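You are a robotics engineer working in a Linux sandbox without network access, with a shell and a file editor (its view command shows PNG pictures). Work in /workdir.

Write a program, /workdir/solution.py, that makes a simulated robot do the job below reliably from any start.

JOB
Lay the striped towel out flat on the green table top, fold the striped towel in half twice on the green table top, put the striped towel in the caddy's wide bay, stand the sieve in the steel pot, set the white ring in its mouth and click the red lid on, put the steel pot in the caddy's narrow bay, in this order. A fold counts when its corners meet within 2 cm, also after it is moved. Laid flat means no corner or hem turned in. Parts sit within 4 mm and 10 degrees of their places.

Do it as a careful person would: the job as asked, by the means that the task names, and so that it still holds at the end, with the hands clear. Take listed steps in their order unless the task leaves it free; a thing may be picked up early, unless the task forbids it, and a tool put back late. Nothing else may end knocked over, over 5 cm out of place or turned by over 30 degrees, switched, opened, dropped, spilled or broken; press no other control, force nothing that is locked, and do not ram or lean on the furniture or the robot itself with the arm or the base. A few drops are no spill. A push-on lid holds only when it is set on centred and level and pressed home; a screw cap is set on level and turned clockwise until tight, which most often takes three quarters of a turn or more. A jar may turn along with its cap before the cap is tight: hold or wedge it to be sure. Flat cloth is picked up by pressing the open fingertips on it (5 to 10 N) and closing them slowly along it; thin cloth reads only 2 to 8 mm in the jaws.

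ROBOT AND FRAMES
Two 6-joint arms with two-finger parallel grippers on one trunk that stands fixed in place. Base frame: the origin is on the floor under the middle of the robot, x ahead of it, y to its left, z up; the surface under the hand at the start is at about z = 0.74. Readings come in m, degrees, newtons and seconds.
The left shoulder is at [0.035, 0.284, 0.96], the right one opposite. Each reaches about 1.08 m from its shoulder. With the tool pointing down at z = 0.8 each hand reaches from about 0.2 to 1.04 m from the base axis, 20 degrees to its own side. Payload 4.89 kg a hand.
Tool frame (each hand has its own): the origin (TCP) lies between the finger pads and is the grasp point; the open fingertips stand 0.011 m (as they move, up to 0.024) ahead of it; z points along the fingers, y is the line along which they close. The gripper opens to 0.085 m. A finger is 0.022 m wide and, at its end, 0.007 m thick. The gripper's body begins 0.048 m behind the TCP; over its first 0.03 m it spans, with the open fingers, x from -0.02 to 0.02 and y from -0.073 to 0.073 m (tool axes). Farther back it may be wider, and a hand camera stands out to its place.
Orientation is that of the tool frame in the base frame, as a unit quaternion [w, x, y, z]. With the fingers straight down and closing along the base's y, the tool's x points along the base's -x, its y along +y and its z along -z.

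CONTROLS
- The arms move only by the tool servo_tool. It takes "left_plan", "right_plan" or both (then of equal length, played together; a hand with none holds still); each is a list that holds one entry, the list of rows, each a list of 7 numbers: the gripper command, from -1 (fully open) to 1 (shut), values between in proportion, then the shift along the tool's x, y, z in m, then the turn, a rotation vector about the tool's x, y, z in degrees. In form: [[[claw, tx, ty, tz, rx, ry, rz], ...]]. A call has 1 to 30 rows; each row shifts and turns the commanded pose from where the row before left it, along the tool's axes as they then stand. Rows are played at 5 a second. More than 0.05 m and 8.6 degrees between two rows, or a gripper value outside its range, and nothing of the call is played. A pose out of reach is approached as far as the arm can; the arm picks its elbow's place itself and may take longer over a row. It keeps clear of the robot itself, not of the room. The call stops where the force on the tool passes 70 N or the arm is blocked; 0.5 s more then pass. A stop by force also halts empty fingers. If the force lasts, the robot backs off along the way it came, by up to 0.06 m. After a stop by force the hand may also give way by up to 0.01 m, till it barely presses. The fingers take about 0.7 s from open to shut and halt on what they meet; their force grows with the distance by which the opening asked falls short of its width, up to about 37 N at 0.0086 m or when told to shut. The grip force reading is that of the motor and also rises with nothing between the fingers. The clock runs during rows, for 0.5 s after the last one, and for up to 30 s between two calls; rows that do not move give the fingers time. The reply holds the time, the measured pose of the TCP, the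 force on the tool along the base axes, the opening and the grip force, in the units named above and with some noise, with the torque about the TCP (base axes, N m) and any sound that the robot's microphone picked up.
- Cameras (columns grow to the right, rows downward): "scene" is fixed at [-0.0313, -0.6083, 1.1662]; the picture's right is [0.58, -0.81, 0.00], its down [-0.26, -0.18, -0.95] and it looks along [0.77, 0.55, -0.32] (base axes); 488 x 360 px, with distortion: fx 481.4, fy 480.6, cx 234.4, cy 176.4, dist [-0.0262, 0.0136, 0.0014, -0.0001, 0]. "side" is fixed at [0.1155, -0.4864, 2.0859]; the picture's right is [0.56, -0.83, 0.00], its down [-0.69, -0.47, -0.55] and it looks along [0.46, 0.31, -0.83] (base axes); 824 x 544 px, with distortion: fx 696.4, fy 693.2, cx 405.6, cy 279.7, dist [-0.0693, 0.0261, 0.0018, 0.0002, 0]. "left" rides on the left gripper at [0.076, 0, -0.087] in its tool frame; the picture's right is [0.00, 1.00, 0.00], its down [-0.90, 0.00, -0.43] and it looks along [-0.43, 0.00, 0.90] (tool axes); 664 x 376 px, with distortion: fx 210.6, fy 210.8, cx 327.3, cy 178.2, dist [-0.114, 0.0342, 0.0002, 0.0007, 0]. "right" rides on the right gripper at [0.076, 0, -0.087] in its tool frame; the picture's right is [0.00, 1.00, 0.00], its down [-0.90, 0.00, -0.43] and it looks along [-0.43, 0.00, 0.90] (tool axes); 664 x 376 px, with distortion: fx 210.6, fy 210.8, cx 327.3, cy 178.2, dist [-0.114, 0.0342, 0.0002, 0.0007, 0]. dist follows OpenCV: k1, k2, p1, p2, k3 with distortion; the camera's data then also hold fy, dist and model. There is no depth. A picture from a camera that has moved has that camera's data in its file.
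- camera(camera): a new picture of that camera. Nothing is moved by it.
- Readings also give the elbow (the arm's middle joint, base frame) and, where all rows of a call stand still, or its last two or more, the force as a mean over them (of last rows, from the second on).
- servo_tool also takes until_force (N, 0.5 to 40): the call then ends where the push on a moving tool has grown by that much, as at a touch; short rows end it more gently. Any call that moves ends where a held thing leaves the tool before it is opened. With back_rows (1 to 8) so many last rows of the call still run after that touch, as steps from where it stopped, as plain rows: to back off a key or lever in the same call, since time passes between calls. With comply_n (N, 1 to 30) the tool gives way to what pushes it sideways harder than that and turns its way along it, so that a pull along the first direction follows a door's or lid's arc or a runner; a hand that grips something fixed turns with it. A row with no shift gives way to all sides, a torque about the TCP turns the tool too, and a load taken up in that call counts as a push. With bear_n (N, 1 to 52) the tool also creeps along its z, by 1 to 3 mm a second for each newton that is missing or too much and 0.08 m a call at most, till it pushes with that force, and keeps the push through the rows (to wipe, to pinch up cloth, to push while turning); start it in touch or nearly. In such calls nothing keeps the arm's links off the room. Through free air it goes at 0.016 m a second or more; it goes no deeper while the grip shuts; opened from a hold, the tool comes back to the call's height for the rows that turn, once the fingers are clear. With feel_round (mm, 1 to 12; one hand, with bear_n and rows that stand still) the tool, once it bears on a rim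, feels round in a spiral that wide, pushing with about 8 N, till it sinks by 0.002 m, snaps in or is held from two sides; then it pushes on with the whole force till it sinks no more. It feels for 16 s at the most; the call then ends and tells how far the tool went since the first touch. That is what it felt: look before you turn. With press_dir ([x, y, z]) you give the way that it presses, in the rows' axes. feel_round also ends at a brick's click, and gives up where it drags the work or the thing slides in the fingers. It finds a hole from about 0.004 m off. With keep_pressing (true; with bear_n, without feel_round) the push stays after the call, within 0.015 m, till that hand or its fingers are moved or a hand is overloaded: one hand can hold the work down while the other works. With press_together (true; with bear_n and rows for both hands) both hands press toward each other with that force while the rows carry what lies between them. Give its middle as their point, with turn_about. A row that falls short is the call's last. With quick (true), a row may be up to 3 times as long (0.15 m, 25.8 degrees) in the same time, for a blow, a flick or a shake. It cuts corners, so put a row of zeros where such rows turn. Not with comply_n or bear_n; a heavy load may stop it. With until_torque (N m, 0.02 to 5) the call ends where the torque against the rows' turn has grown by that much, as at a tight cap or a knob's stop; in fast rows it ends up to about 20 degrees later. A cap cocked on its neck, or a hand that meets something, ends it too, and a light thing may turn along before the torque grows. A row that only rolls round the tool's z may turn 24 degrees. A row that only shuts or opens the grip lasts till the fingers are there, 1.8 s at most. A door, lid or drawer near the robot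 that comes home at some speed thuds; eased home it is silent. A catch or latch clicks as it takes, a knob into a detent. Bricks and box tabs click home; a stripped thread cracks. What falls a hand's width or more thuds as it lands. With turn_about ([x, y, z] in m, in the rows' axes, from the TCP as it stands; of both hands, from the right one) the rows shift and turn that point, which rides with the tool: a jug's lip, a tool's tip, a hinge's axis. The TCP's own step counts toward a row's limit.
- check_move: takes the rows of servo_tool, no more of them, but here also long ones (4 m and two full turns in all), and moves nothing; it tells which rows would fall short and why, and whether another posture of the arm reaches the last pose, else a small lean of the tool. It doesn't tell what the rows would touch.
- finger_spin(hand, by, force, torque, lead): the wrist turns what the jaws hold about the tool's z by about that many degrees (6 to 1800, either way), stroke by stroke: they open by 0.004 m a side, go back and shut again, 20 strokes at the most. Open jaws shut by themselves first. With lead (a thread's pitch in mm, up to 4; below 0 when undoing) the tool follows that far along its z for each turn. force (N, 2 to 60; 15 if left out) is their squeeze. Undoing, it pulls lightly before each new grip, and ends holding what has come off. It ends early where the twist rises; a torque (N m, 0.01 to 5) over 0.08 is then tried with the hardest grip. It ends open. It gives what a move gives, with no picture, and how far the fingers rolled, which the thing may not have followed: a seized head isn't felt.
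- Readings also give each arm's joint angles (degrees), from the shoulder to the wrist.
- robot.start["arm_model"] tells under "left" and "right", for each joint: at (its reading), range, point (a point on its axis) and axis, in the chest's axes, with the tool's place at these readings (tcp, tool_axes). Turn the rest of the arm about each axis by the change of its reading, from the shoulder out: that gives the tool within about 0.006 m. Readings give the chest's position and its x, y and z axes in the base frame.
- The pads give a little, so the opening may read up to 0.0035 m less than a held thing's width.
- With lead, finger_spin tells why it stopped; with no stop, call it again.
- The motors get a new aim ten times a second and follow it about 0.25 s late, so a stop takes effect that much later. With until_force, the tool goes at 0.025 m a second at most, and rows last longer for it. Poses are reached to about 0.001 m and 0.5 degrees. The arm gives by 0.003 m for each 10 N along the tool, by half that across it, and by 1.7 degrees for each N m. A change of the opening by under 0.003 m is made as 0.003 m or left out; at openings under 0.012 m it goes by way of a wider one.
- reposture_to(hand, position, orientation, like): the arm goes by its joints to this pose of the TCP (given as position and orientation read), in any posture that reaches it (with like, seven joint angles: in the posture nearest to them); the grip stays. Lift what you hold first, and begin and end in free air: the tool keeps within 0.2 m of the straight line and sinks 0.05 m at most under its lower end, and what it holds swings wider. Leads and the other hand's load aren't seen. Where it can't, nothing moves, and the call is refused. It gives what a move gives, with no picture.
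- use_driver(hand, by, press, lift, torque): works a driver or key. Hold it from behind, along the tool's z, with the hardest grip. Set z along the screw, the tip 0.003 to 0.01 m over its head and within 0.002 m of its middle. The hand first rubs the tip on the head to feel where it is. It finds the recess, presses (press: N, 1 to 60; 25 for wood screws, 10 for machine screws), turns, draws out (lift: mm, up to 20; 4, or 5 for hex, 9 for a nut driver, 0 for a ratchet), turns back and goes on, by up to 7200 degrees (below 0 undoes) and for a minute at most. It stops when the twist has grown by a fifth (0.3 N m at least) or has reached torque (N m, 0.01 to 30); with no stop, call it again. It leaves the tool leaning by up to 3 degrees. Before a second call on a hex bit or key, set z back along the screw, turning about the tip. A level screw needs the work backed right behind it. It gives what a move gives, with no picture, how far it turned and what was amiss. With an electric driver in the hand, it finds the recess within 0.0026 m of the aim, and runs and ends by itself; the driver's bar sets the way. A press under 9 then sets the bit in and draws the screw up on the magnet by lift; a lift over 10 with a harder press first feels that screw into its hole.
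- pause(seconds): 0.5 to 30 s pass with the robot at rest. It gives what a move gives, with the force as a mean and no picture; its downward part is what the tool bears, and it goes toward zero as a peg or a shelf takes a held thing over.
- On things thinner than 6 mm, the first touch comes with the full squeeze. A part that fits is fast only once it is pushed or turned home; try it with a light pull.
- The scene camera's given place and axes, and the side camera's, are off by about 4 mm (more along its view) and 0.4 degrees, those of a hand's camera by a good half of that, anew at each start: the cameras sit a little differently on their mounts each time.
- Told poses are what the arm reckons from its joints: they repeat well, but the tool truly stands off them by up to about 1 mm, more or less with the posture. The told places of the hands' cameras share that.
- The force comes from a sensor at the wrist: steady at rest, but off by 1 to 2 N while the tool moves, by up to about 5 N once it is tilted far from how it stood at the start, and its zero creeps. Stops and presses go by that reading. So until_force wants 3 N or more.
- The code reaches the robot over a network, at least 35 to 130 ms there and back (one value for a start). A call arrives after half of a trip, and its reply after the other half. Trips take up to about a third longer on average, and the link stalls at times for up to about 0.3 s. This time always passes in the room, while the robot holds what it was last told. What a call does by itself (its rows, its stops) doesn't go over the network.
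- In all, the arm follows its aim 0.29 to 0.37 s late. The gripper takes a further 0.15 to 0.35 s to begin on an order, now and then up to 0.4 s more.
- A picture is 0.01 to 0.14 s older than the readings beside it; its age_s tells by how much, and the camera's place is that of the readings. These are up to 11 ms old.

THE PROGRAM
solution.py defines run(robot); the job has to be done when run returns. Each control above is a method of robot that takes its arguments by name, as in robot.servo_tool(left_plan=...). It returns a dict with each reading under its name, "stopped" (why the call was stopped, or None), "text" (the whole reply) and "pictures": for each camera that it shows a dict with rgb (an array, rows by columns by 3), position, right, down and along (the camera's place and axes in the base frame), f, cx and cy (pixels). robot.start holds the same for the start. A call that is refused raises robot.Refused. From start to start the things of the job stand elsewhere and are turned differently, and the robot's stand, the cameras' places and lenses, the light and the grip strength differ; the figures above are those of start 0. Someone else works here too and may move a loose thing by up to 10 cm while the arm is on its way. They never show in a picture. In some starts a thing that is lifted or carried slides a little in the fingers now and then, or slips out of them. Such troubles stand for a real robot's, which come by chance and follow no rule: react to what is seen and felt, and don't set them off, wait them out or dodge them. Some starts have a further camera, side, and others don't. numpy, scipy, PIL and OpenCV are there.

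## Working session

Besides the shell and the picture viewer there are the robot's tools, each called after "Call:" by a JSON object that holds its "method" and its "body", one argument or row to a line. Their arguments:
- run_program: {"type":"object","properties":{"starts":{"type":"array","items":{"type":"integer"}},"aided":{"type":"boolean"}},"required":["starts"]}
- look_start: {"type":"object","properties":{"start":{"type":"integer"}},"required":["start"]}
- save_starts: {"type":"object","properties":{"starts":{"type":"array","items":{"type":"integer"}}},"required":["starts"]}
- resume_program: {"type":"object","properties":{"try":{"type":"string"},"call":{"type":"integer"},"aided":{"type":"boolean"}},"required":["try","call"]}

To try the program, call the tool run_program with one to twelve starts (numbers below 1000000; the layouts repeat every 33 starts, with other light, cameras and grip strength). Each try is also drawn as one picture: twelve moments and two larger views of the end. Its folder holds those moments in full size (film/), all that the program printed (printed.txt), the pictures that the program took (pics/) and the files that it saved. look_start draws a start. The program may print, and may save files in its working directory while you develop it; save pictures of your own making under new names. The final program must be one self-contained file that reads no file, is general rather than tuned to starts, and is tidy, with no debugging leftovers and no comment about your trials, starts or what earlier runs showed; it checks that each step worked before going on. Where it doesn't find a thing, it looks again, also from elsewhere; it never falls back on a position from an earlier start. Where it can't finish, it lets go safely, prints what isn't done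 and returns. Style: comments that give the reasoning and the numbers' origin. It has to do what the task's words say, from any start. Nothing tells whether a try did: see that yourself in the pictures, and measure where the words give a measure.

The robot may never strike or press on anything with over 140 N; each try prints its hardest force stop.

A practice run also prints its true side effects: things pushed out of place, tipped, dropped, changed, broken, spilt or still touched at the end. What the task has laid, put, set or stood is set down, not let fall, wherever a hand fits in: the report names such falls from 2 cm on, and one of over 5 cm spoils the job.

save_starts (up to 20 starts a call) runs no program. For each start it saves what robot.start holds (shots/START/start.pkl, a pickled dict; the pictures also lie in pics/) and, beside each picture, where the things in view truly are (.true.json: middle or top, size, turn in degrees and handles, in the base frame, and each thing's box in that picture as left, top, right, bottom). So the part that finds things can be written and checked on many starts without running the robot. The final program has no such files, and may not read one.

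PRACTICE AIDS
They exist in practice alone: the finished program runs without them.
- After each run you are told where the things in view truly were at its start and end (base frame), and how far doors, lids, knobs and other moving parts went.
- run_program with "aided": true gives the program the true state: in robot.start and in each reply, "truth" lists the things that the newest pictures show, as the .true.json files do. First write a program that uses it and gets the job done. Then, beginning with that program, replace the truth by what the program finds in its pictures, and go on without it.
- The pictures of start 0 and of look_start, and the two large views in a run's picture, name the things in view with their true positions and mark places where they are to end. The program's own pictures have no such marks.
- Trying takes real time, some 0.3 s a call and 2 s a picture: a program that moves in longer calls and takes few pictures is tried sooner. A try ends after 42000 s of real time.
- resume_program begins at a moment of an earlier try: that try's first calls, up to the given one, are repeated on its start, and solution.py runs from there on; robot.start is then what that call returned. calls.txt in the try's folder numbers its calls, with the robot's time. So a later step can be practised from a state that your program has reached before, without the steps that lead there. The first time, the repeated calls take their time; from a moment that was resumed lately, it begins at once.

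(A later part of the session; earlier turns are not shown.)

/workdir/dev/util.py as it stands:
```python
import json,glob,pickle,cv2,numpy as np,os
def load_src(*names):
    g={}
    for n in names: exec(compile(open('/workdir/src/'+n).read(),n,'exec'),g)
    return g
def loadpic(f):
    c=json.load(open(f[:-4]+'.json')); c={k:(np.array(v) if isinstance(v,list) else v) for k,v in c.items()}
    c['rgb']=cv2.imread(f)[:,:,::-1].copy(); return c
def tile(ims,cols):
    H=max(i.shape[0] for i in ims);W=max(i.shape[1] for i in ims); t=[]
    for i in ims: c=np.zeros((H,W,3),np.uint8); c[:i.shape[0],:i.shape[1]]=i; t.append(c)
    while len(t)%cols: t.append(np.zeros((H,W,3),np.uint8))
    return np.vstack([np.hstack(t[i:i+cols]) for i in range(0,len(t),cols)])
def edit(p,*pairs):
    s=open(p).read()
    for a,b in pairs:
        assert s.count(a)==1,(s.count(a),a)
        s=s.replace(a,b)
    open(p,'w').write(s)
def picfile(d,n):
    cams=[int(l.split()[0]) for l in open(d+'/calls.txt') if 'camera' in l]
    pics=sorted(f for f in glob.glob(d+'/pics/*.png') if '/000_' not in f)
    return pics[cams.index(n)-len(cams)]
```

```bash
cd /workdir; cat src/c_see.py
```

```text
# ----------------------------------------------------------------------------------------------
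# Seeing the table: a hand camera's picture is redrawn as a map of a level plane.
# ----------------------------------------------------------------------------------------------

# Where the open gripper stands in its own camera's picture (left half; the right is its mirror).
OWN_FINGER = np.array([(0, 376), (0, 362), (122, 262), (172, 246), (226, 198), (263, 198),
                       (263, 252), (246, 292), (262, 303), (332, 303), (332, 376)])


def disc(radius_px):
    size = 2 * int(round(radius_px)) + 1
    return cv2.getStructuringElement(cv2.MORPH_ELLIPSE, (size, size))


def grow(mask, radius_px):
    return cv2.dilate(mask.astype(np.uint8), disc(radius_px)) > 0


def shrink(mask, radius_px):
    return cv2.erode(mask.astype(np.uint8), disc(radius_px)) > 0


def blobs(mask, least_px):
    count, labels, stats, _ = cv2.connectedComponentsWithStats(mask.astype(np.uint8))
    return [labels == i for i in range(1, count) if stats[i, cv2.CC_STAT_AREA] >= least_px]


def outline(mask):
    """The (row, column) pixels round the mask's largest blob."""
    contours, _ = cv2.findContours(mask.astype(np.uint8), cv2.RETR_EXTERNAL, cv2.CHAIN_APPROX_NONE)
    return max(contours, key=cv2.contourArea)[:, 0, ::-1]


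def filled(mask):
    out = np.zeros(mask.shape, np.uint8)
    contours, _ = cv2.findContours(mask.astype(np.uint8), cv2.RETR_EXTERNAL, cv2.CHAIN_APPROX_NONE)
    cv2.drawContours(out, contours, -1, 1, -1)
    return out > 0


class Map:
    """A picture redrawn on the plane at height z; rows run along x, columns along y.

    Colours are judged by logarithms of channel ratios, taken relative to the table's own colour,
    which drops out brightness, shadows and the camera's colour cast.
    """

    def __init__(self, picture, z=TABLE_Z + 0.002, box=(0.5, 1.26, -0.56, 0.86), cell=0.002, jaws_open=True):
        self.origin, self.cell = np.array([box[0], box[2]]), cell
        self.eye = np.asarray(picture["position"], float)
        xs, ys = np.arange(box[0], box[1], cell), np.arange(box[2], box[3], cell)
        self.xy = np.stack(np.meshgrid(xs, ys, indexing="ij"), -1)
        points = np.dstack([self.xy, np.full(self.xy.shape[:2], z)])
        uv = np.nan_to_num(project(picture, points), nan=-9).astype(np.float32)
        rgb = picture["rgb"]
        free = np.ones(rgb.shape[:2], np.uint8)
        mirror = np.array([rgb.shape[1] - 9, 0]) + OWN_FINGER * [-1, 1]
        for side in (OWN_FINGER, mirror) if jaws_open else ():
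            cv2.fillPoly(free, [side.astype(np.int32)], 0)
        self.seen = shrink(cv2.remap(free, uv, None, cv2.INTER_NEAREST), 1)
        self.rgb = cv2.remap(rgb, uv, None, cv2.INTER_LINEAR)
        green, warm, light = self.tones(self.rgb)
        g, w, li = self.tones(rgb)
        top = (g > 0.1) & (w < 0.25) & (li > np.log(50)) & (free > 0)
        if top.sum() < 500:
            top = free > 0
        self.green = green / max(np.median(g[top]), 0.1)    # 1 on the table, 0 on grey and blue
        self.warm = warm - np.median(w[top])                # red over blue
        self.light = light - np.median(li[top])
        self.table = self.seen & (self.green > 0.5) & (np.abs(self.warm) < 0.27)
        self.brass = (self.green > 0.55) & (self.warm > 0.27)
        self.red = (self.green < -1.2) & (self.warm > 0.7)

    @staticmethod
    def tones(rgb):
        r, g, b = np.moveaxis(np.log(cv2.GaussianBlur(rgb.astype(np.float32), (0, 0), 0.6) + 4), -1, 0)
        return g - (r + b) / 2, r - b, (r + g + b) / 3

    def px(self, metres):
        return metres / self.cell

    def place(self, pixels):
        return self.origin + np.asarray(pixels) * self.cell

    def sample(self, layer, xy):
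        """The layer's values at places (any shape, last axis x and y)."""
        i = np.rint((np.asarray(xy) - self.origin) / self.cell).astype(int)
        return layer[np.clip(i[..., 0], 0, layer.shape[0] - 1), np.clip(i[..., 1], 0, layer.shape[1] - 1)]

    def cloth(self):
        """What is white or blue, or a stain on white; specks and lines under 4 mm are left out."""
        # Stains are as warm as wood or yellow cloth, but under 4 cm across.
        others = blobs(self.seen & (self.warm > 0.36), 0.0015 / self.cell ** 2)
        cloth = ((self.green < 0.5) | (self.light > 0.4) | (self.warm < -0.33)) & self.seen & (self.light > -0.75)
        if others:
            cloth &= ~grow(np.any(others, 0), self.px(0.002))
        return grow(shrink(cloth, self.px(0.002)), self.px(0.002)) & cloth

    def front_edge(self, y):
        """The x of the table's front edge near y. The camera has to be over the table: from in front,
        the edge's face and the shelf below it would be taken for the top."""
        top = self.top() & self.table & (np.abs(self.xy[..., 1] - y) < 0.2)
        return float(np.percentile(self.xy[top.argmax(0), 0, 0][top.any(0)], 30)) - self.cell / 2

    def top(self):
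        """The table top with all that stands on it: the hull of the large green patches."""
        patches = blobs(shrink(self.table, self.px(0.006)), 0.01 / self.cell ** 2)
        out = np.zeros(self.table.shape, np.uint8)
        if patches:
            points = np.argwhere(grow(np.any(patches, 0), self.px(0.006)))[:, ::-1]
            cv2.fillConvexPoly(out, cv2.convexHull(points.astype(np.int32)), 1)
        return out > 0


# ----------------------------------------------------------------------------------------------
# Seeing the towel
# ----------------------------------------------------------------------------------------------

# Measured on the flat towel: its size, and the band that holds the two blue stripes, as distances
# from a short hem.
TOWEL_LONG, TOWEL_SHORT = 0.40, 0.27
STRIPES = (0.025, 0.053)


def patch(us, vs):
    return np.array([(u, v) for u in us for v in vs]) / 1000


class Corner:
    """A corner of the towel, with the directions in which its short and its long hem leave it."""

    def __init__(self, xy, short, long, score):
        self.xy, self.short, self.long, self.score = xy, short, long, score
        self.inward = unit(short + long)


class Towel:
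    """The towel's silhouette in a map: the blob of cloth that has most blue."""

    def __init__(self, view):
        self.view = view
        top = view.top()
        cloth = view.cloth() & top
        self.blue = cloth & (view.warm < -0.25) & (view.green < 0.6)
        # In a heap the stripes may all be hidden; then the largest bright blob is taken.
        bright = cloth & (view.light > 0.25)
        worth = [((b & self.blue).sum() + 0.02 * (b & bright).sum(), b) for b in blobs(cloth, 0.004 / view.cell ** 2)]
        merit, best = max(worth, key=lambda w: w[0], default=(0, None))
        self.found = merit * view.cell ** 2 > 1e-4
        if not self.found:
            return
        self.mask = filled(best)
        self.blue &= self.mask
        self.white = self.mask & ~self.blue
        self.bare = view.seen & ~self.mask
        self.rim = view.place(outline(self.mask))
        self.area = self.mask.sum() * view.cell ** 2
        self.centre = view.xy[self.mask].mean(0)
        self.whole = not (grow(self.mask, 4) & ~view.seen).any()
        self.obstacles = shrink(top & view.seen & ~view.table & ~grow(self.mask, view.px(0.008)), 1)

    def share(self, layer, origin, u, v, points):
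        """The share of a patch (in the axes u and v from origin) that lies on the layer."""
        return float(self.view.sample(layer, origin + points[:, :1] * u + points[:, 1:] * v).mean())

    def corners(self):
        """Corners on the silhouette, best first.

        A corner shows a white hem, then the stripes running out at the long hem, and table along
        both hems. That pattern is tried at every convex place of the rim, in every direction and
        mirrored; the product of the parts' shares is the score.
        """
        inner = np.arange(5, 30, 6)
        parts = [(self.white, patch(inner, (5, 10, 15, 20)), 1.0),
                 (self.blue, patch(inner, (28, 31, 46, 49)), 0.85),
                 (self.white, patch(inner, (59, 65)), 1.0),
                 (self.bare, patch(np.arange(-2, 32, 6), (-5, -10)), 1.0),
                 (self.bare, patch((-5, -10), np.arange(0, 54, 7)), 1.0)]
        ring = np.array([heading(a) for a in range(0, 360, 20)]) * 0.012
        convex = self.view.sample(self.mask, self.rim[:, None] + ring).mean(1) < 0.42
        spots = self.rim[convex]
        angles = np.arange(0, 360, 6)
        u = np.array([heading(a) for a in angles] * 2)
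        v = np.array([heading(a + side) for side in (90, -90) for a in angles])
        score = np.ones((len(spots), len(u)))
        for layer, points, full in parts:
            offsets = points[None, :, :1] * u[:, None] + points[None, :, 1:] * v[:, None]
            score *= np.minimum(1, self.view.sample(layer, spots[:, None, None] + offsets).mean(-1) / full)
        out = []
        while score.size and score.max() > 0.3:
            i = score.max(1).argmax()
            near = np.linalg.norm(spots - spots[i], axis=1) < 0.03
            best = score[i].max()
            # Neighbouring places and directions that fit about as well are averaged.
            same = (u @ u[score[i].argmax()] > 0.9) & (v @ v[score[i].argmax()] > 0.9)
            weight = np.maximum(score - 0.85 * best, 0) * near[:, None] * same
            short = unit(weight.sum(0) @ u)
            out.append(Corner(weight.sum(1) @ spots / weight.sum(), short, unit(weight.sum(0) @ v), best))
            score[near] = 0
        return out

    def tip(self, xy):
        """A place on the rim as a makeshift corner that points away from the cloth round it."""
        near = self.view.xy[self.mask & (np.linalg.norm(self.view.xy - xy, axis=-1) < 0.04)]
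        inward = bearing(near.mean(0) - xy)
        return Corner(np.asarray(xy, float), heading(inward - 45), heading(inward + 45), 0.0)

    def tips(self):
        """The silhouette's outermost places, farthest from its middle first."""
        places = [self.rim[(self.rim @ heading(a)).argmax()] for a in range(0, 360, 45)]
        return [self.tip(p) for p in sorted(places, key=lambda p: -dist(p, self.centre))]

    def stripe_run(self, corner):
        """How much of the two stripes runs on unbroken from a corner; 1 is the whole short hem."""
        _, labels = cv2.connectedComponents(self.blue.astype(np.uint8), connectivity=4)
        points = patch((10, 20, 30), np.arange(22, 58, 2))
        own = np.unique(self.view.sample(labels, corner.xy + points[:, :1] * corner.short + points[:, 1:] * corner.long))
        run = (self.view.xy[np.isin(labels, own[own > 0])] - corner.xy) @ corner.short
        counts = np.histogram(run, np.arange(0.01, TOWEL_SHORT - 0.02, 0.01))[0]
        return float(np.minimum(1, counts / max(1, 0.85 * np.median(counts[:8]))).mean())

    def long_hems(self, corners):
        """Pairs (left, right) of corners with a straight long hem between them, best first.

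        The far end need not look like a corner: it is enough that the silhouette comes to a point
        there. Of two flaps, the one whose stripes are whole lies on top and lifts off freely.
        """
        out = []
        for c in corners:
            if c.score < 0.45:
                continue
            reach = (self.rim - c.xy) @ c.long
            reach[np.abs((self.rim - c.xy) @ c.short) > 0.065] = 0
            ends = [e for e in corners if abs(dist(e.xy, c.xy) - TOWEL_LONG) < 0.025 and e.score > 0.45
                    and unit(e.xy - c.xy) @ c.long > 0.98 and e.long @ c.long < -0.9]
            end = ends[0] if ends else self.tip(self.rim[reach.argmax()])
            along = unit(end.xy - c.xy)
            inward = across(along) * np.sign(across(along) @ c.short)
            covered = self.share(self.mask, c.xy, along, inward, patch(np.arange(30, 350, 10), (18,)))
            striped = self.share(self.blue, end.xy, -along, inward, patch(np.arange(15, 70, 3), (0, 6, 12, 18)))
            log('   cand', c.xy, round(c.score, 2), dist(end.xy, c.xy), covered, striped, self.stripe_run(c))  #DBG
            # An end that shows stripes may be curled in further than one that doesn't.
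            if not (-0.06 if striped > 0.07 else -0.03) < dist(end.xy, c.xy) - TOWEL_LONG < 0.04 or covered < 0.9:
                continue
            end = Corner(end.xy, inward, -along, end.score)
            merit = 0.2 * c.score + end.score + 6 * self.stripe_run(c) + 0.2 * (striped > 0.07)
            # The hem that trailed behind in the last lay is the near one, and the likelier to be clean.
            merit += 0.4 * (inward[0] > 0.9) - 30 * max(0, TOWEL_LONG + 0.005 - dist(end.xy, c.xy)) * (end.score > 0)
            if abs(along[1]) > 0.3:
                out.append((merit, sorted((c, end), key=lambda k: -k.xy[1])))
        return [pair for _, pair in sorted(out, key=lambda o: -o[0])]

    def frame(self):
        """The corners of the four-sided figure fitted to the rim: near right, near left, far left,
        far right. Lines are fitted to the middle of each side, as the corners are blurred."""
        box = cv2.boxPoints(cv2.minAreaRect((self.rim * 1000).astype(np.float32))).astype(float) / 1000
        box = box[np.argsort([bearing(p - box.mean(0)) % 360 for p in box])][[2, 1, 0, 3]]
        lines = []
        for a, b in zip(box, np.roll(box, -1, 0)):
            u = unit(b - a)
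            along, off = (self.rim - a) @ u / dist(a, b), np.abs((self.rim - a) @ across(u))
            side = self.rim[(along > 0.05) & (along < 0.95) & (off < 0.025)]
            if len(side) < 5:
                return box
            ux, uy, x, y = cv2.fitLine((side * 1000).astype(np.float32), cv2.DIST_L1, 0, 0.01, 0.01).ravel()
            if abs(u @ [ux, uy]) < 0.8:
                return box
            lines.append((across([ux, uy]), across([ux, uy]) @ [x, y] / 1000))
        return np.array([np.linalg.solve([m[0], n[0]], [m[1], n[1]]) for m, n in zip(lines[-1:] + lines, lines)], float)

    def misfit(self):
        """How far the rim falls short of the fitted figure, anywhere along it."""
        frame = self.frame()
        sides = np.concatenate([np.linspace(a, b, 30) for a, b in zip(frame, np.roll(frame, -1, 0))])
        return np.linalg.norm(sides[:, None] - self.rim, axis=-1).min(1).max()

    def shaped(self, layers):
        """Whether the silhouette is that of the flat towel (1 layer) or of a neat fold (2 or 4).
        A hem that misses its mate by 2 cm makes the folded side 1 cm longer."""
        frame = self.frame()
        sides = np.sort(np.linalg.norm(frame - np.roll(frame, -1, 0), axis=1))
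        # Blur adds some 4 mm all round, and the towel stays a little stretched where it is laid.
        wanted = 1.03 * np.repeat([TOWEL_SHORT / min(layers, 2), TOWEL_LONG / max(layers / 2, 1)], 2)
        over = {1: (0.012, 0.012), 2: (0.009, 0.019), 4: (0.011, 0.013)}[layers]
        log('shape?', layers, sides.astype(float), self.misfit(), self.recess())  #DBG
        fits = (sides > wanted - 0.014).all() and (sides < wanted + np.repeat(over, 2)).all()
        # The hems of more layers are more ragged.
        return fits and self.misfit() < {1: 0.01, 2: 0.013, 4: 0.017}[layers] and (layers < 4 or self.recess() < 0.016)

    def open_end(self):
        """The direction in which the twice folded towel has its hems: that of its stripes."""
        a, b, c, d = self.frame()
        length = unit(max((b + c - a - d, c + d - a - b), key=np.linalg.norm))
        return length if ((self.view.xy[self.blue] - self.centre) @ length).sum() > 0 else -length

    def recess(self):
        """How far the top layer of the twice folded towel ends short of those under it, at either side."""
        axes = np.array([self.open_end(), across(self.open_end())]).T
        cloth, blue = [(self.view.xy[layer] - self.centre) @ axes for layer in (self.mask, self.blue)]
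        gaps = []
        for side in (-0.045, 0.045):
            ends = [points[np.abs(points[:, 1] - side) < 0.015, 0] for points in (cloth, blue)]
            if not all(map(len, ends)):
                return np.inf
            gaps.append(np.percentile(ends[0], 99.5) - np.percentile(ends[1], 98) - STRIPES[0])
        return max(gaps)


def mount_error(picture):
    """How far a hand camera sits off its told place, as (right, down), from a picture of the shut jaws.
    It is some 2 mm, and a fold would double that. The slit between the grey pads gives the one
    direction, and the edge where they end the other."""
    # That edge is at (0.011, 0, -0.0135) in the tool frame, which is this far down and along from the camera.
    down, along = 0.027, 0.0943
    u, v = project(picture, picture["position"] + down * picture["down"] + along * picture["along"])
    grey = cv2.GaussianBlur(picture["rgb"].mean(2).astype(np.float32), (0, 0), 0.7)

    def mean(columns, rows):
        return cv2.remap(grey, *np.float32(np.meshgrid(columns, rows)), cv2.INTER_LINEAR).mean()

    steps, rows = np.arange(-14, 14, 0.25), v - np.arange(14, 27)
    slit = max(u + steps, key=lambda c: min(mean(c - 3, rows), mean(c + 3, rows)) - mean(c, rows))
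    columns = slit + np.array([-8, -6, -4, 4, 6, 8])
    end = max(v + steps, key=lambda r: mean(columns, r - 1) - mean(columns, r + 1))
    return np.array([u - slit, v - end]) * along / picture["f"]


def corner_near(picture, guess, pointing, z, front):
    """From a close picture: the corner of the cloth near `guess` that points along `pointing`, or None."""
    box = (guess[0] - 0.08, guess[0] + 0.08, guess[1] - 0.08, guess[1] + 0.08)
    view = Map(picture, z, box, cell=0.001, jaws_open=False)
    # The steel things are as grey as the cloth, so only the patch that lies behind the corner counts.
    behind = np.linalg.norm(view.xy - guess + 0.025 * unit(pointing), axis=-1) < 0.02
    cloth = max(blobs(view.cloth() & (view.xy[..., 0] > front), 0.0005 / view.cell ** 2), key=lambda b: (b & behind).sum(), default=None)
    if cloth is None:
        return None
    cloth &= np.linalg.norm(view.xy - guess, axis=-1) < 0.045
    if not cloth.any():
        return None
    points = view.xy[cloth]
    reach = points @ unit(pointing)
    # Blur rounds the corner off by about 2 mm.
    corner = points[reach > reach.max() - 0.0015].mean(0) + 0.002 * unit(pointing)
    # Round a true corner about a quarter is cloth, and most of the rest is bare table.
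    ring = corner + 0.012 * np.array([heading(a) for a in range(0, 360, 10)])
    bare = view.sample(view.table, ring) | (ring[:, 0] < front + 0.002)
    dbg_corner(view, cloth, guess, corner, bare.mean())  #DBG
    return corner if bare.mean() > 0.4 and dist(corner, guess) < 0.04 else None


def height_at(picture, corner):
    """From a low picture: how high the cloth stands over the table within 12 mm of a far corner.
    Each ray that meets cloth is followed to where it passes the corner."""
    view = Map(picture, TABLE_Z, (corner[0] - 0.06, corner[0] + 0.18, corner[1] - 0.04, corner[1] + 0.04), cell=0.001)
    cloth = max(blobs(view.cloth(), 0.0005 / view.cell ** 2), key=np.sum, default=view.seen)
    rays, ahead = view.xy[cloth] - view.eye[:2], corner - view.eye[:2]
    part = ahead @ ahead / (rays @ ahead)
    near = np.abs(part * (rays @ across(unit(ahead)))) < 0.012
    return (view.eye[2] - TABLE_Z) * (1 - part[near].min(initial=1))


def edge_near(picture, front, y):
    """From a close picture taken over the table: the x of its front edge at y, or `front` if it is hidden."""
    view = Map(picture, TABLE_Z, (front - 0.015, front + 0.015, y - 0.01, y + 0.01), cell=0.0005, jaws_open=False)
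    on_top = view.table.mean(1) > 0.5
    # The floor's colour bleeds 2 mm into the top's.
    return front - 0.017 + view.cell * (~on_top).sum() if on_top[-6:].all() and not on_top[2:8].any() else front
```

```bash
cd /workdir; cat src/a_geom.py; cat dev/ir.py; cat dev/fake2.py | head -80
```

```text
import cv2
import numpy as np
from scipy.spatial.transform import Rotation

# ----------------------------------------------------------------------------------------------
# Geometry. Lengths are in m, angles in degrees, all in the base frame.
# ----------------------------------------------------------------------------------------------

HANDS = ("left", "right")
TABLE_Z = 0.74                     # given with the task; every contact with the top is made by force
UP = np.array([0.0, 0.0, 1.0])
DOWN = np.diag([-1.0, 1.0, -1.0])  # fingers down, closing along y, camera on the robot's side
OPEN = 0.085
EYE = np.array([0.076, 0.0, -0.087])    # a hand's camera in its tool frame

# From the arm model: where each arm's first axis meets shoulder height, the sideways offset of the
# wrist, the two wrist links (the second with the hand), the upper arm and the forearm.
ARM_BASE = {"left": np.array([0.06, 0.42, 0.96]), "right": np.array([0.06, -0.42, 0.96])}
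WRIST_OFFSET, WRIST_LINK, HAND_LENGTH = 0.127, 0.1, 0.242
UPPER_ARM, FOREARM = 0.425, 0.392
ARM_SPAN = 0.805                   # keeps the elbow some 20 degrees short of straight


class Trouble(Exception):
    """A step can't be finished; the text says what is amiss."""


def unit(v):
    v = np.asarray(v, float)
    return v / max(np.linalg.norm(v), 1e-9)


def dist(a, b):
    return float(np.linalg.norm(np.asarray(a, float) - np.asarray(b, float)))


def heading(deg):
    return np.array([np.cos(np.radians(deg)), np.sin(np.radians(deg))])


def bearing(v):
    return float(np.degrees(np.arctan2(v[1], v[0])))


def across(v):
    """v turned a quarter turn anticlockwise."""
    return np.array([-v[1], v[0]])


def wrap(deg, period=360.0):
    return (deg + period / 2) % period - period / 2


def at(xy, z):
    return np.array([xy[0], xy[1], z], float)


def turn(axis, deg):
    return Rotation.from_rotvec(unit(axis) * np.radians(deg)).as_matrix()


def hand_axes(yaw=0.0, lean=0.0, toward=None):
    """Fingers down, turned by yaw, then leant so that they point to the bearing `toward`.

    Without `toward` the lean is about the closing line, which keeps both fingertips level.
    """
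    h = heading(yaw if toward is None else toward)
    return turn([h[1], -h[0], 0], lean) @ turn(UP, yaw) @ DOWN


def tip_length(opening):
    """How far the fingertips stand ahead of the TCP: a 57 mm link, fitted to 0.011 and 0.024."""
    s = opening / 2 / 0.057 - 0.11
    return 0.024 - 0.057 * (1 - np.sqrt(1 - s * s))


def radial(hand, p):
    return bearing(np.asarray(p)[:2] - ARM_BASE[hand][:2])


def arm_heading(hand, p):
    """The bearing of upper arm and forearm; the wrist stands off their plane, toward the other arm."""
    swing = np.degrees(np.arcsin(min(1.0, WRIST_OFFSET / dist(p[:2], ARM_BASE[hand][:2]))))
    return radial(hand, p) + (swing if hand == "left" else -swing)


def arm_plane(hand, p, axes):
    """For a pose of the TCP: the way from shoulder to wrist, and the wrist's link, as (ahead, up)."""
    wrist = np.asarray(p) - HAND_LENGTH * axes[:, 2]
    along = heading(arm_heading(hand, wrist))
    link = unit(np.cross(axes[:, 2], at(across(along), 0)))
    return [np.array([v[:2] @ along, v[2]]) for v in (wrist - ARM_BASE[hand] - WRIST_LINK * link, link)]


def reaches(hand, p, axes, spare=0.0):
    """Whether upper arm and forearm span the way to the wrist for this pose of the TCP."""
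    return dist(arm_plane(hand, p, axes)[0], 0) < ARM_SPAN + spare


def wrist_pitch(hand, p, axes):
    """The angle of the wrist's first joint for this pose of the TCP; the joint ends at 273 degrees."""
    way, link = arm_plane(hand, p, axes)
    span = dist(way, 0)
    inner = np.arccos(min(1, (FOREARM ** 2 + span ** 2 - UPPER_ARM ** 2) / (2 * FOREARM * span)))
    return 90 - bearing(way) + np.degrees(inner) + bearing(link)


def within_reach(hand, p, axes, spare=0.0):
    """The axes, leant away from the shoulder by as little as it takes to get to p."""
    pivot = at(-across(heading(radial(hand, p))), 0)
    for lean in range(90):
        if reaches(hand, p, turn(pivot, lean) @ axes, spare):
            return turn(pivot, lean) @ axes
    return axes


def carry_pose(hand, p, yaw=0.0):
    """The most upright pose at p."""
    return np.array(p, float), within_reach(hand, p, hand_axes(yaw))


def view_pose(hand, xy, height):
    """The most upright pose that points at xy on the table from as far off as `height` is."""
    pivot = at(-across(heading(radial(hand, xy))), 0)
    for lean in range(60):
        axes = turn(pivot, lean) @ DOWN
        p = at(xy, TABLE_Z) - (height - TABLE_Z) * axes[:, 2]
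        if reaches(hand, p, axes):
            break
    return p, axes


def tilt_and_yaw(hand, p, axes):
    """An orientation as its tilt from straight down (a rotation vector) and its yaw. The last joint
    turns 175 degrees to each side of the arm's own heading, so the yaw is counted from there."""
    tilt = unit(np.cross(-UP, axes[:, 2])) * np.arccos(np.clip(-axes[2, 2], -1, 1))
    upright = Rotation.from_rotvec(-tilt).as_matrix() @ axes
    ahead = arm_heading(hand, p)
    return tilt, ahead + wrap(bearing(upright[:, 1]) - 90 - ahead)


def project(picture, points):
    """Pixels of points in a picture; NaN behind the camera or far outside its field."""
    d = np.asarray(points, float) - picture["position"]
    depth = d @ picture["along"]
    depth = np.where(depth > 1e-3, depth, np.nan)
    x, y = d @ picture["right"] / depth, d @ picture["down"] / depth
    k1, k2, p1, p2, k3 = picture["dist"]
    r2 = x * x + y * y
    k = np.where(r2 < 4.5, 1 + r2 * (k1 + r2 * (k2 + r2 * k3)), np.nan)
    u = x * k + 2 * p1 * x * y + p2 * (r2 + 2 * x * x)
    v = y * k + p1 * (r2 + 2 * y * y) + 2 * p2 * x * y
    return np.stack([picture["cx"] + picture["f"] * u, picture["cy"] + picture["fy"] * v], -1)


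import sys; sys.path.insert(0,'dev'); sys.path.insert(0,'.')
from util import *
import solution as S
S._DBG['quiet']=True
ims=[]; c=None
for f in sorted(glob.glob(f'runs/{sys.argv[1]}/pics/*_left.png')):
    p=loadpic(f)
    if p['position'][2]>1.0:
        t=S.Towel(S.Map(p))
        if not t.found: continue
        c=t.frame()[int(sys.argv[2])]
    if c is None: continue
    c2=c+0.05*np.sign(t.centre-c)
    m=S.Map(p,box=S.around(c2,0.09),cell=0.0008,jaws_open=False); ims.append(m.rgb[:,:,::-1].copy())
cv2.imwrite('dev/m.png',tile(ims,7))
# dry run with a made-up towel: checks reach, wrist, arm-to-arm clearance
import sys; sys.path.insert(0,'dev')
import kin; import fake; from fake import *
g={}; exec(compile(open('/workdir/solution.py').read(),'/workdir/solution.py','exec'),g); fake.g=g
dx,dy=float(sys.argv[1]),float(sys.argv[2])
def caps(h,p,A):
    w=p-0.242*A[:,2]; al=g['at'](g['heading'](g['arm_heading'](h,w)),0); ax=g['at'](g['across'](al[:2]),0); inw=ax*(-1 if h=='left' else 1)
    w1=w-0.1*g['unit'](np.cross(A[:,2],ax)); B=g['ARM_BASE'][h]; f=w1-0.127*inw; v=f-B; r,z=v@al,v[2]; L=min(np.hypot(r,z),0.8169)
    a=np.arctan2(z,r)+np.arccos((0.425**2+L*L-0.392**2)/(2*0.425*L)); E=B+0.425*(np.cos(a)*al+np.sin(a)*g['UP'])
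    flex=180-np.degrees(np.arccos((0.425**2+0.392**2-L*L)/(2*0.425*0.392)))
    if flex>155: print('ELBOW',h,p,flex)
    return {'upper':(B+0.138*inw,E+0.138*inw,0.06),'elbow':(E,E+0.15*inw,0.06),'fore':(E,f,0.045),'w1':(f,w1,0.045),'w2':(w1,w,0.045),'hand':(w,p-0.06*A[:,2],0.045),
      'link':(p+A@(0,.06,-.07),p+A@(0,-.06,-.07),0.02),'cam':(p+A@(0.076,0.02,-.1),p+A@(0.076,-0.02,-.1),0.025)}
def clearance(st):
    a,b=caps('left',*st['left']),caps('right',*st['right']); t=np.linspace(0,1,12)[:,None]
    return min((np.linalg.norm((x[0]+t*(x[1]-x[0]))[:,None]-(y[0]+t*(y[1]-y[0])),axis=-1).min()-x[2]-y[2],k,l) for k,x in a.items() for l,y in b.items())
old=g['Arms'].rows
def rows(s,ways,quick):
    st=dict(s.aim); out=old(s,ways,quick); worst=(9,)
    for i in range(len(next(iter(out.values())))):
        for h in out:
            r=out[h][i]; p,A=st[h]; st[h]=p+A@r[1:4],A@Rotation.from_rotvec(r[4:],degrees=True).as_matrix()
        worst=min(worst,clearance(st))
        for h in out:
            j=kin.joints(h,*st[h])
            if j is None or j[3]>270.5 or j[1]>108 or j[2]>160 or not 15<j[4]<165: print('JOINT',s.reply['time_s'],h,st[h][0],j)
    if worst[0]<0.07: print('CLOSE',s.reply['time_s'],round(worst[0],3),worst[1:],{h:st[h][0] for h in st})
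    return out
g['Arms'].rows=rows
class T:
    found=True; whole=True
    def __init__(s,x0,x1,y0,y1,n,end=1):
        s.f=np.array([[x0,y0],[x0,y1],[x1,y1],[x1,y0]])+[dx,dy]; s.n=n; s.end=end; s.centre=s.f.mean(0); s.rim=s.f; s.area=.1
        s.mask=np.zeros((9,9),bool); s.mask[2:7,2:7]=1
        class V: xy=s.centre+np.zeros((9,9,2))
        s.view=V
    def frame(s): return s.f
    def shaped(s,n): return n==s.n
    def open_end(s): return np.array([s.end,0.1])
    def corners(s): return []
    def tips(s): return []
Y=0.17-dy
one=[T(.635,.77,-.035,.375,2),T(.616,1.028,Y-.068,Y+.068,2),T(.635,.84,Y-.068,Y+.068,4),T(.635,.84,Y-.068,Y+.068,4,-1)]
one[-1].open_end=lambda:np.array([-1,0.])
seq=[T(.635,.91,-.035,.375,1)]+one+[T(.635,.91,-.035,.375,1)]*2+one
J=g['TowelJob']
def survey(s):
    s.front,s.right,s.left=0.604+dx,-0.1+dy,0.47+dy; s.middle=np.array([0.774+dx,0.165+dy]); return T(.635,.91,-.035,.375,1)
def look(s,near,height=1.05,layers=1,right_up_to=0): s.view(near,'left',height); return seq.pop(0)
J.survey,J.look=survey,look
g['Towel']=lambda v:T(.8,1.01,-.28,-.14,4); g['dbg_towel']=lambda t:0; g['Map']=lambda *a:0
g['height_at']=lambda *a:0.005; g['corner_near']=lambda pic,guess,*a: guess+0.002; g['edge_near']=lambda p,f,y:f
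class C:
    narrow_side=np.array([0,-1.]); wide_bay=np.array([0.905+dx,-0.213+dy]); picture=0; centre=wide_bay-[0,.037]; found=whole=True
    def __init__(s,p): pass
    def holds(s,p): return True
g['Caddy']=C; g['variant']=lambda:{'redo':1}
g['PotJob'].assemble=g['PotJob'].stow=lambda s:0
g['PotJob'].find_caddy=lambda s:(s.look_down(C.centre-[.1,0],1.12,0,0.085),C(0))[1]
g['LEAST_GRIP']={1:0,2:0,4:0}
os.makedirs('/tmp/fake',exist_ok=True); os.chdir('/tmp/fake'); open('log.txt','w')
g['run'](Fake(5,['/workdir/runs/020_start4/pics/000_left.png']))
```

```bash
cd /workdir; cat src/f_parts.py
```

```text
# ----------------------------------------------------------------------------------------------
# Putting the pot together, with the right hand
# ----------------------------------------------------------------------------------------------

EYE_HEIGHT = 0.18       # of the camera over what it measures; the held sieve then clears the pot by 3 cm

# Where each part's foot is once it is in place, over the pot's own foot: the sieve on the pot's floor,
# the ring with its skirt in the mouth, the lid over the ring.
SEAT = {SIEVE: 0.004, RING: 0.05, LID: 0.047}


class PotJob:
    def __init__(self, arms):
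        self.arms = arms
        self.bias = np.zeros(2)         # the camera's error, along the tool's x and y
        self.seen_at = {}
        self.caddy = None
        self.top = POT                  # the uppermost part of the pot as far as it is built
        self.picture = self.load = None
        self.offset = self.sunk = 0.0
        self.snapped = False

    def go(self, *way, **options):
        whole = self.arms.move({"right": list(way)}, **options)
        self.snapped |= any(word in self.arms.heard() for word in ("snap", "click"))
        return whole

    def yaw(self):
        return 45 + wrap(bearing(self.arms.aim["right"][1][:, 1]) - 135)

    def foot(self, part):
        return TABLE_Z + (SEAT.get(part, 0) if part is self.top else 0)

    # ---- looking

    def look_down(self, xy, z, yaw, opening=None):
        """A picture with the camera right over xy at height z."""
        p, axes = carry_pose("right", (xy[0], min(xy[1], RIGHT_HANDS_SIDE), z) - hand_axes(yaw) @ EYE, yaw)
        now = self.arms.aim["right"][0]
        clear = min(p[2], TABLE_Z + 0.14)
        rise = [To(at(now, clear)), To()] if now[2] < clear - 0.01 else []
        self.go(*rise, To(p, axes, opening), To(), quick=not self.load)
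        self.picture = self.arms.picture("right")
        return self.picture

    def find_caddy(self):
        """The caddy, seen from just inside its near wall: from there its outline is its rim alone."""
        guesses = [self.caddy] if self.caddy else [Caddy(self.arms.robot.start["pictures"][h]) for h in HANDS[::-1]]
        places = [c.centre for c in guesses if c.found] + [(0.85, y) for y in (-0.25, 0.0)]
        for xy in places:
            for z in (1.12, 1.15):
                caddy = Caddy(self.look_down(np.array(xy) - [0.1, 0], z, 0, OPEN))
                if not caddy.found:
                    break
                self.caddy = caddy
                if caddy.whole and dist(caddy.centre, self.picture["position"][:2]) < 0.18:
                    return caddy
                xy = caddy.centre
        raise Trouble("the caddy wasn't found")

    def locate(self, part, yaw=None):
        """The part's middle, measured from right above it; it is searched for if it isn't where it was."""
        foot, yaw = self.foot(part), np.clip(self.yaw(), -90, 90) if yaw is None else yaw
        lookouts = [(0.68, -0.22), (0.7, -0.02), (0.66, -0.35), (0.8, -0.2), (0.78, 0.15)]
        xy = self.seen_at.get(part)
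        for _ in range(12):
            if xy is not None:
                picture = self.look_down(xy, foot + part.face + EYE_HEIGHT, yaw)
            elif lookouts:
                picture = self.look_down(lookouts.pop(0), TABLE_Z + 0.32, 0)
            else:
                break
            aimed, xy = xy, spot(picture, part, foot)
            # At the end of its reach the hand leans, and that takes the camera up to 3 cm off its aim.
            if aimed is not None and xy is not None and dist(xy, aimed) < 0.012 and dist(xy, picture["position"][:2]) < 0.04:
                self.seen_at[part] = centre(picture, part, xy, foot) - hand_axes(yaw)[:2, :2] @ self.bias
                dbg_part(part, self.seen_at[part])  #DBG
                return self.seen_at[part]
            fallen = fallen_sieve(picture) if part is SIEVE and xy is None else None
            if fallen:
                xy = self.stand_up(fallen[0])
            elif aimed is None:
                for other in (SIEVE, RING, LID, POT):
                    place = spot(picture, other, self.foot(other))
                    self.seen_at[other] = self.seen_at.get(other) if place is None else place
        raise Trouble(f"the {part.name} wasn't found standing on the table")

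    def calibrate(self):
        """The camera sits some 2 mm off its stated place. That error turns with the hand, so half the
        difference between two opposite looks at the pot gives it."""
        for _ in range(3):
            places = [self.locate(POT, yaw) for yaw in (-90, 90)]
            if dist(*places) < 0.016:
                self.bias = hand_axes(90)[:2, :2].T @ (places[1] - places[0]) / 2
                self.seen_at[POT] = np.mean(places, 0)
                log('bias', self.bias)  #DBG
                return
        raise Trouble("the pot didn't stay where it was seen")

    def clear_yaw(self, part, xy):
        """The closing line that keeps the fingers' links (6.5 cm to each side) clear of the neighbours."""
        things = [(p, 0) for p in self.caddy.rim()]
        for other in (SIEVE, RING, LID, POT):
            place = spot(self.picture, other, self.foot(other))
            if place is not None and dist(place, xy) > 0.03:
                things.append((place, other.radius))

        def room(yaw):
            line = xy + np.outer(np.linspace(-0.055, 0.055, 12), heading(yaw + 90))
            gap = min(np.linalg.norm(line - p, axis=1).min() - r for p, r in things)
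            return min(gap, 0.035) - 2e-5 * abs(yaw - self.yaw())

        return max(range(-90, 91, 10), key=room)

    # ---- handling

    def grip_height(self, part, foot):
        return foot + part.height - part.bite + tip_length(part.width)

    def height(self):
        return self.arms.pose("right")[0][2]

    def holds(self, part):
        """The pads give, so the opening reads up to 3.5 mm under the width."""
        return -0.005 < self.arms.width("right") - part.width < 0.002

    def home_in(self, xy, z):
        """Takes out what the rows' rounding has left; the arm doesn't answer to less than 0.6 mm."""
        miss = at(xy, z) - self.arms.pose("right")[0]
        if np.abs(miss[:2]).max() > 0.0006:
            self.go(To(self.arms.aim["right"][0] + 0.8 * miss))

    def lower(self, z):
        """Goes straight down to z or to the first touch; True if there was no touch."""
        return self.go(To(self.arms.aim["right"][0] + (z - self.height()) * UP), until_force=4)

    def release(self, part):
        self.load = None
        # Inside the pot's 43 mm mouth the fingers have room to open by 5 mm.
        self.go(To(opening=part.width + (0.005 if part is SIEVE else 0.012)))
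        self.go(To(at(self.arms.aim["right"][0], max(self.height() + 0.03, TABLE_Z + 0.11)), rows=3))

    def pick(self, part):
        xy = self.locate(part)
        axes, z = hand_axes(self.clear_yaw(part, xy)), self.grip_height(part, self.foot(part))
        above = z + part.bite + 0.007
        self.go(To(at(xy, max(z + 0.06, TABLE_Z + 0.11)), axes, part.width + 0.016), To(at(xy, above), rows=2), To())
        self.home_in(xy, above)
        if self.lower(z):
            self.go(To(opening=part.width + 0.003), To(opening=0), To())
            if self.holds(part):
                # The jaws centre the part along their closing line; across it, it stays where it was.
                p, axes = self.arms.pose("right")
                self.load, self.offset = part, (xy - p[:2]) @ axes[:2, 0]
                self.sunk = z - p[2]
                return True
        self.release(part)
        return False

    def stand_up(self, xy):
        """Takes the fallen sieve by the faces of its disc, which stands 36 mm high and so over most of
        what it may have rolled against, and stands it where the towel lay. Gives where it is then."""
        fallen = fallen_sieve(self.look_down(xy, TABLE_Z + EYE_HEIGHT, 0))
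        if not fallen:
            return None
        xy, way = fallen
        side, z = -1 if way[1] > 0 else 1, TABLE_Z + 0.027 + tip_length(SIEVE.face)
        self.go(To(at(xy, z + 0.08), hand_axes(bearing(way) + 90 * side), 0.024), To(at(xy, z + 0.04)), To())
        if self.lower(z):
            self.go(To(opening=0.01), To(opening=0), To())
        if abs(self.arms.width("right") - SIEVE.face) > 0.003:
            self.release(SIEVE)
            return xy
        # Leant by 52 degrees, the lower finger still has room under the disc, and the sieve is 38
        # degrees off upright; it rights itself from up to about 60.
        place = np.array([self.caddy.centre[0] - 0.18, RIGHT_HANDS_SIDE - 0.04])
        p, axes = hem_pose("right", place, 0.035, 52, AHEAD, side)
        self.go(To(at(xy, z + 0.07)), To(at(place, z + 0.07), hand_axes(90 * side)), To(p, axes), To())
        self.lower(self.height() - 0.025)
        self.go(To(opening=0.016), To(), To(self.arms.aim["right"][0] - 0.04 * axes[:, 2], rows=6))
        return place

    def put_back(self, part):
        """Stands the held part where it was taken from."""
        xy, z = self.seen_at[part], self.grip_height(part, self.foot(part))
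        self.go(To(at(self.arms.aim["right"][0], TABLE_Z + 0.15)), To(at(xy, TABLE_Z + 0.15)), To(at(xy, z + 0.02)))
        self.lower(z - 0.015)
        self.release(part)

    def let_go(self):
        if self.load:
            self.put_back(self.load)

    def set_on(self, part):
        """Lowers the held part onto the pot; True if it has gone down to its seat."""
        xy = self.locate(self.top)
        if not self.holds(part):
            return False
        xy = xy - self.offset * self.arms.aim["right"][1][:2, 0]
        seat = self.grip_height(part, TABLE_Z + SEAT[part]) - self.sunk
        above = self.grip_height(part, self.foot(self.top) + self.top.height + 0.005)
        self.go(To(at(xy, above + 0.015)), To(at(xy, above), rows=2), To())
        self.home_in(xy, above)
        if part is SIEVE:
            # The fingers thicken 7 mm above their tips and would jam in the mouth, so they stop 4 mm
            # inside it, and the sieve settles the last 6 mm by itself.
            self.lower(seat + 0.006)
            log('gap', part.name, self.height() - seat)  #DBG
            return self.holds(part) and self.height() - seat < 0.01
        if self.lower(seat - 0.006):
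            # Nothing was in the way, so the pot isn't there any more.
            return False
        log('gap', part.name, self.height() - seat)  #DBG
        # The play is under half a millimetre, so the way in is mostly found by feel; the lid has to
        # find it twice, over the ring and over the pot's rim.
        for _ in range(3):
            if self.holds(part) and 0.004 < self.height() - seat < 0.02:
                self.go(To(rows=5), bear_n=8, feel_round=3)
                log('gap felt', part.name, self.height() - seat)  #DBG
        return self.holds(part) and self.height() - seat < 0.004

    def press(self, newtons):
        """Bears down, then takes back the arm's give of 0.3 mm for each newton."""
        self.go(To(rows=6), bear_n=newtons)
        self.go(To(self.arms.aim["right"][0] + 0.0003 * newtons * UP))

    def touch_top(self, opening, newtons):
        """Presses the fingertips on the uppermost part; gives how far it stands over its seat."""
        xy = self.seen_at[self.top]
        z = self.foot(self.top) + self.top.height + tip_length(opening)
        self.go(To(at(xy, z + 0.04), opening=opening), To(rows=4), To(at(xy, z + 0.012)))
        self.lower(z - 0.004)
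        self.press(newtons)
        proud = self.height() - z
        log('proud', self.top.name, proud)  #DBG
        self.go(To(at(xy, z + 0.04)))
        return proud

    def seated(self, part, under):
        """Whether the part is in its place: by a look at the pot, and for ring and lid by a push."""
        if part is SIEVE:
            xy = self.locate(POT)
            knob = Map(self.picture, TABLE_Z + SEAT[SIEVE] + SIEVE.height, around(xy, 0.006), 0.0005)
            log('knob', (knob.warm > 0.27).mean())  #DBG
            return (knob.warm > 0.27).mean() > 0.3
        foot = TABLE_Z + SEAT[part]
        xy = spot(self.look_down(self.seen_at[under], foot + part.face + EYE_HEIGHT, self.yaw()), part, foot)
        if xy is None:
            return False
        self.top, self.seen_at[part] = part, xy
        self.locate(part)
        if part is RING:
            # Opened by 32 mm, the fingertips stand on its flange.
            return self.touch_top(0.032, 8) < 0.002
        return self.snapped or self.touch_top(0, 50) < 0.002

    def fit(self, part, under):
        """Takes a part to its seat on the part under it."""
        for _ in range(6):
            if self.load is not part and not self.pick(part):
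                continue
            self.top, self.snapped = under, False
            down = self.set_on(part)
            if down and part is LID:
                # It begins to slide in the jaws at about 30 N; more is given with the fingertips.
                self.press(22)
            if not down and self.holds(part):
                self.put_back(part)
                continue
            # One that has slipped out of the fingers may have come down on the pot, too.
            self.release(part)
            if self.seated(part, under):
                return
        raise Trouble(f"the {part.name} isn't seated")

    def assemble(self):
        self.find_caddy()
        self.calibrate()
        for part, under in ((SIEVE, POT), (RING, POT), (LID, RING)):
            self.fit(part, under)
            dbg_parts(self.arms)  #DBG

    def stow(self):
        """Lifts the pot by its lid, which also tries the lid, and stands it in the narrow bay."""
        foot = TABLE_Z + CADDY_FLOOR + SEAT[LID]
        for _ in range(4):
            caddy = self.find_caddy()
            if not self.pick(LID):
                continue
            floor = self.grip_height(LID, foot) - self.sunk
            xy, clear = caddy.narrow_bay - hand_axes(0)[:2, :2] @ self.bias, floor + CADDY_RIM + 0.01
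            self.go(To(at(self.arms.aim["right"][0], clear), rows=3), To(at(xy, clear), rows=8), To())
            if not self.holds(LID):
                self.release(LID)
                continue
            if self.lower(floor - 0.006):
                # Nothing has met the floor, so the lid has come off by itself.
                self.seen_at[RING] = self.seen_at[LID]
                self.fit(LID, RING)
                continue
            log('floor', self.height() - floor)  #DBG
            if self.height() > floor + 0.012:
                self.put_back(LID)
                continue
            self.release(LID)
            place = spot(self.look_down(xy, foot + LID.face + EYE_HEIGHT, self.yaw()), LID, foot)
            dbg_parts(self.arms)  #DBG
            if place is not None and abs((place - xy) @ caddy.narrow_side) < 0.015:
                return
        raise Trouble("the pot isn't in the narrow bay")
```

```bash
cd /workdir; grep -n "CADDY_RIM\|CADDY_FLOOR\|^POT\|^SIEVE\|^RING\|^LID" src/e_parts_see.py | head; cat dev/util.py | head -40; ls runs | tr '\n' ' ' | cut -c1-3000
```

```text
16:SIEVE = Part("sieve", 0.019, 0.006, 0.049, 0.012, 0.007)
17:RING = Part("ring", 0.024, 0.014, 0.014, 0.048, 0.0065)
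18:LID = Part("lid", 0.027, 0.021, 0.021, 0.054, 0.015)
19:POT = Part("pot", 0.024, 0.056, 0.056, 0.048, 0.025)
22:CADDY_SIZE, CADDY_RIM, CADDY_FLOOR = 0.26, 0.032, 0.005
116:        view = Map(picture, TABLE_Z + CADDY_RIM, (0.5, 1.26, -0.6, RIGHT_HANDS_SIDE + 0.1))
import json,glob,pickle,cv2,numpy as np,os
def load_src(*names):
    g={}
    for n in names: exec(compile(open('/workdir/src/'+n).read(),n,'exec'),g)
    return g
def loadpic(f):
    c=json.load(open(f[:-4]+'.json')); c={k:(np.array(v) if isinstance(v,list) else v) for k,v in c.items()}
    c['rgb']=cv2.imread(f)[:,:,::-1].copy(); return c
def tile(ims,cols):
    H=max(i.shape[0] for i in ims);W=max(i.shape[1] for i in ims); t=[]
    for i in ims: c=np.zeros((H,W,3),np.uint8); c[:i.shape[0],:i.shape[1]]=i; t.append(c)
    while len(t)%cols: t.append(np.zeros((H,W,3),np.uint8))
    return np.vstack([np.hstack(t[i:i+cols]) for i in range(0,len(t),cols)])
def edit(p,*pairs):
    s=open(p).read()
    for a,b in pairs:
        assert s.count(a)==1,(s.count(a),a)
        s=s.replace(a,b)
    open(p,'w').write(s)
def picfile(d,n):
    cams=[int(l.split()[0]) for l in open(d+'/calls.txt') if 'camera' in l]
    pics=sorted(f for f in glob.glob(d+'/pics/*.png') if '/000_' not in f)
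    return pics[cams.index(n)-len(cams)]
003_start0 004_start0 004_start10 004_start18 004_start2 004_start5 004_start8 005_start0 005_start1 005_start10 005_start16 005_start18 005_start2 005_start22 005_start26 005_start3 005_start31 005_start5 005_start8 006_start0 006_start7 007_start0 007_start1 007_start18 007_start2 008_start0 008_start1 008_start18 009_start0 009_start18 010_start0 010_start18 011_start0 011_start18 012_start1 012_start10 012_start16 012_start2 012_start22 012_start26 012_start3 012_start5 013_start104 013_start105 013_start107 013_start108 013_start111 013_start112 013_start113 013_start114 013_start119 013_start2 014_start16 015_start16 016_start16 017_start16 018_start16 019_start0 019_start1 019_start10 019_start16 019_start18 019_start2 019_start22 019_start26 019_start3 019_start31 019_start5 019_start8 020_start1 020_start11 020_start12 020_start16 020_start18 020_start22 020_start26 020_start3 020_start4 020_start6 020_start8 020_start9 021_start1 021_start11 021_start12 021_start16 021_start18 021_start22 021_start26 021_start3 021_start4 021_start6 021_start8 021_start9 022_start1 023_start1 023_start11 023_start12 023_start16 023_start18 023_start22 023_start26 023_start3 023_start4 023_start6 023_start8 023_start9 024_start1 024_start11 024_start12 024_start16 024_start18 024_start22 024_start26 024_start3 024_start4 024_start6 024_start8 024_start9 025_start198 025_start200 025_start203 025_start205 025_start208 025_start211 025_start212 025_start213 025_start215 025_start217 025_start218 025_start219 026_start232 026_start233 026_start245 026_start250 026_start254 026_start255 026_start256 026_start258 026_start259 026_start260 026_start261 026_start263 027_start16 027_start22 027_start264 027_start267 027_start268 027_start271 027_start273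 027_start275 027_start277 027_start282 027_start283 027_start285 028_start264 029_start264 030_start16 031_start283 032_start283 033_start313 033_start314 033_start320 033_start321 033_start322 033_start323 033_start324 033_start325 033_start326 033_start327 033_start328 033_start329 034_start322 035_start283 036_start323 037_start330 037_start331 037_start332 037_start333 037_start334 037_start335 037_start336 037_start337 037_start338 037_start339 037_start340 037_start341 038_start342 038_start343 038_start344 038_start345 038_start346 038_start347 038_start348 038_start349 038_start350 038_start351 038_start352 038_start353 039_start344 040_start342 040_start343 040_start344 040_start345 040_start346 040_start348 041_start333 042_start333 043_start328 044_start1 044_start12 044_start2 044_start22 044_start26 044_start3 044_start31 044_start6 044_start7 044_start8 045_start1 045_start2 045_start22 045_start31 045_start6 045_start7 
```

```bash
cd /workdir; cat dev/flawstat.py; cat dev/dog.py; for r in 037_start340 037_start331 025_start215; do echo $r; grep -n "survey" runs/$r/log.txt; done
```

```text
import sys,re; sys.path.insert(0,'dev')
from util import *
from multiprocessing import Pool
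g=load_src('a_geom.py','b_move.py','c_see.py','e_parts_see.py','z_debug.py'); g['_DBG']['quiet']=True
def one(d):
    got=[]; last='-'; tr=None
    for l in open(d+'/log.txt').read().split('\n'):
        m=re.match(r'\[(\d+)\] cam',l)
        if m: n=int(m.group(1))
        if l.startswith('hem'): last='f' if 'faces' in l else 'p'
        if l.startswith('hang'): last='H'
        if l.startswith('FLAT'): last='-'
        if l.startswith('   TRUE [['): tr=np.array(json.loads(l[8:l.index(']]')+2])); op=float(re.search(r'open ([\d.]+)',l).group(1))
        if l.startswith('shape? 1') and tr is not None and last!='-' and op>0.85 and (not got or got[-1][0]!=n): got.append((n,tr,last))
    out=[]
    for n,tr,last in got:
        t=g['Towel'](g['Map'](loadpic(picfile(d,n)))); f=t.frame(); cs=t.corners()
        sides=np.sort(np.linalg.norm(f-np.roll(f,-1,0),axis=1))
        sc=[max([x.score for x in cs if g['dist'](x.xy,c)<0.025],default=0) for c in f]
        k=[np.linalg.norm(tr[:,:2]-c,axis=1).argmin() for c in f]
        out.append((d[5:].replace('start',''),n,last,sides,t.misfit(),sc,[g['dist'](tr[j,:2],c) for j,c in zip(k,f)],[tr[j,2]-.741 for j in k],k))
    return out
if __name__=='__main__':
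    R=sum(Pool(4).map(one,sorted(sum([glob.glob(f'runs/{n}_start*') for n in sys.argv[1:]],[]))),[])
    pickle.dump(R,open('dev/flawstat.pkl','wb'))
import sys,glob,re,json,numpy as np
for d in sorted(sum([glob.glob(f'runs/{n}_start*') for n in sys.argv[1:]],[])):
    L=open(d+'/log.txt').read().split('\n')
    last=None; ev=[]; 
    for l in L:
        if l.startswith('   TRUE [['):
            last=np.array(json.loads(l[8:l.index(']]')+2])); op=float(re.search(r'open ([\d.]+)',l).group(1)); ds=json.loads(l[l.rindex('['):])
        elif l.startswith('hang') and last is not None:
            xy=np.array(json.loads(l[5:l.index(']')+1])); k=np.linalg.norm(last[:,:2]-xy,axis=1)
            ev.append(f'H{k.argmin()}' if k.min()<0.04 else 'H-')
        elif l.startswith('trail') and last is not None:
            m=re.search(r'\(\[([-\d.]+), ([-\d.]+)\]',l); xy=np.array([float(m.group(1)),float(m.group(2))]); k=np.linalg.norm(last[:,:2]-xy,axis=1)
            ev.append(f't{k.argmin()}' if k.min()<0.04 else 't-')
        elif l.startswith('hem') and last is not None:
            pts=re.findall(r'\[([-\d.]+), ([-\d.]+)\]',l)[:2]; s=''
            for p in pts:
                k=np.linalg.norm(last[:,:2]-np.array(p,float),axis=1); s+=str(k.argmin()) if k.min()<0.04 else '-'
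            ev.append((f'({ds[4]},{ds[5]})' if op>0.93 else '')+('f' if 'faces' in l else 'p')+s)
        elif l.startswith('FLAT'):
            ev.append(f'FLAT({ds[4]},{ds[5]}) z{[int(round((z-.741)*1000)) for z in last[:,2]]}'); break
    print(d[5:].replace('start',''),' '.join(ev)[:330])
037_start340
8:survey 0.607 -0.118 0.466 [0.777, 0.147]
037_start331
8:survey 0.605 -0.074 0.518 [0.775, 0.191]
025_start215
8:survey 0.607 -0.12 0.47 [0.777, 0.145]
```

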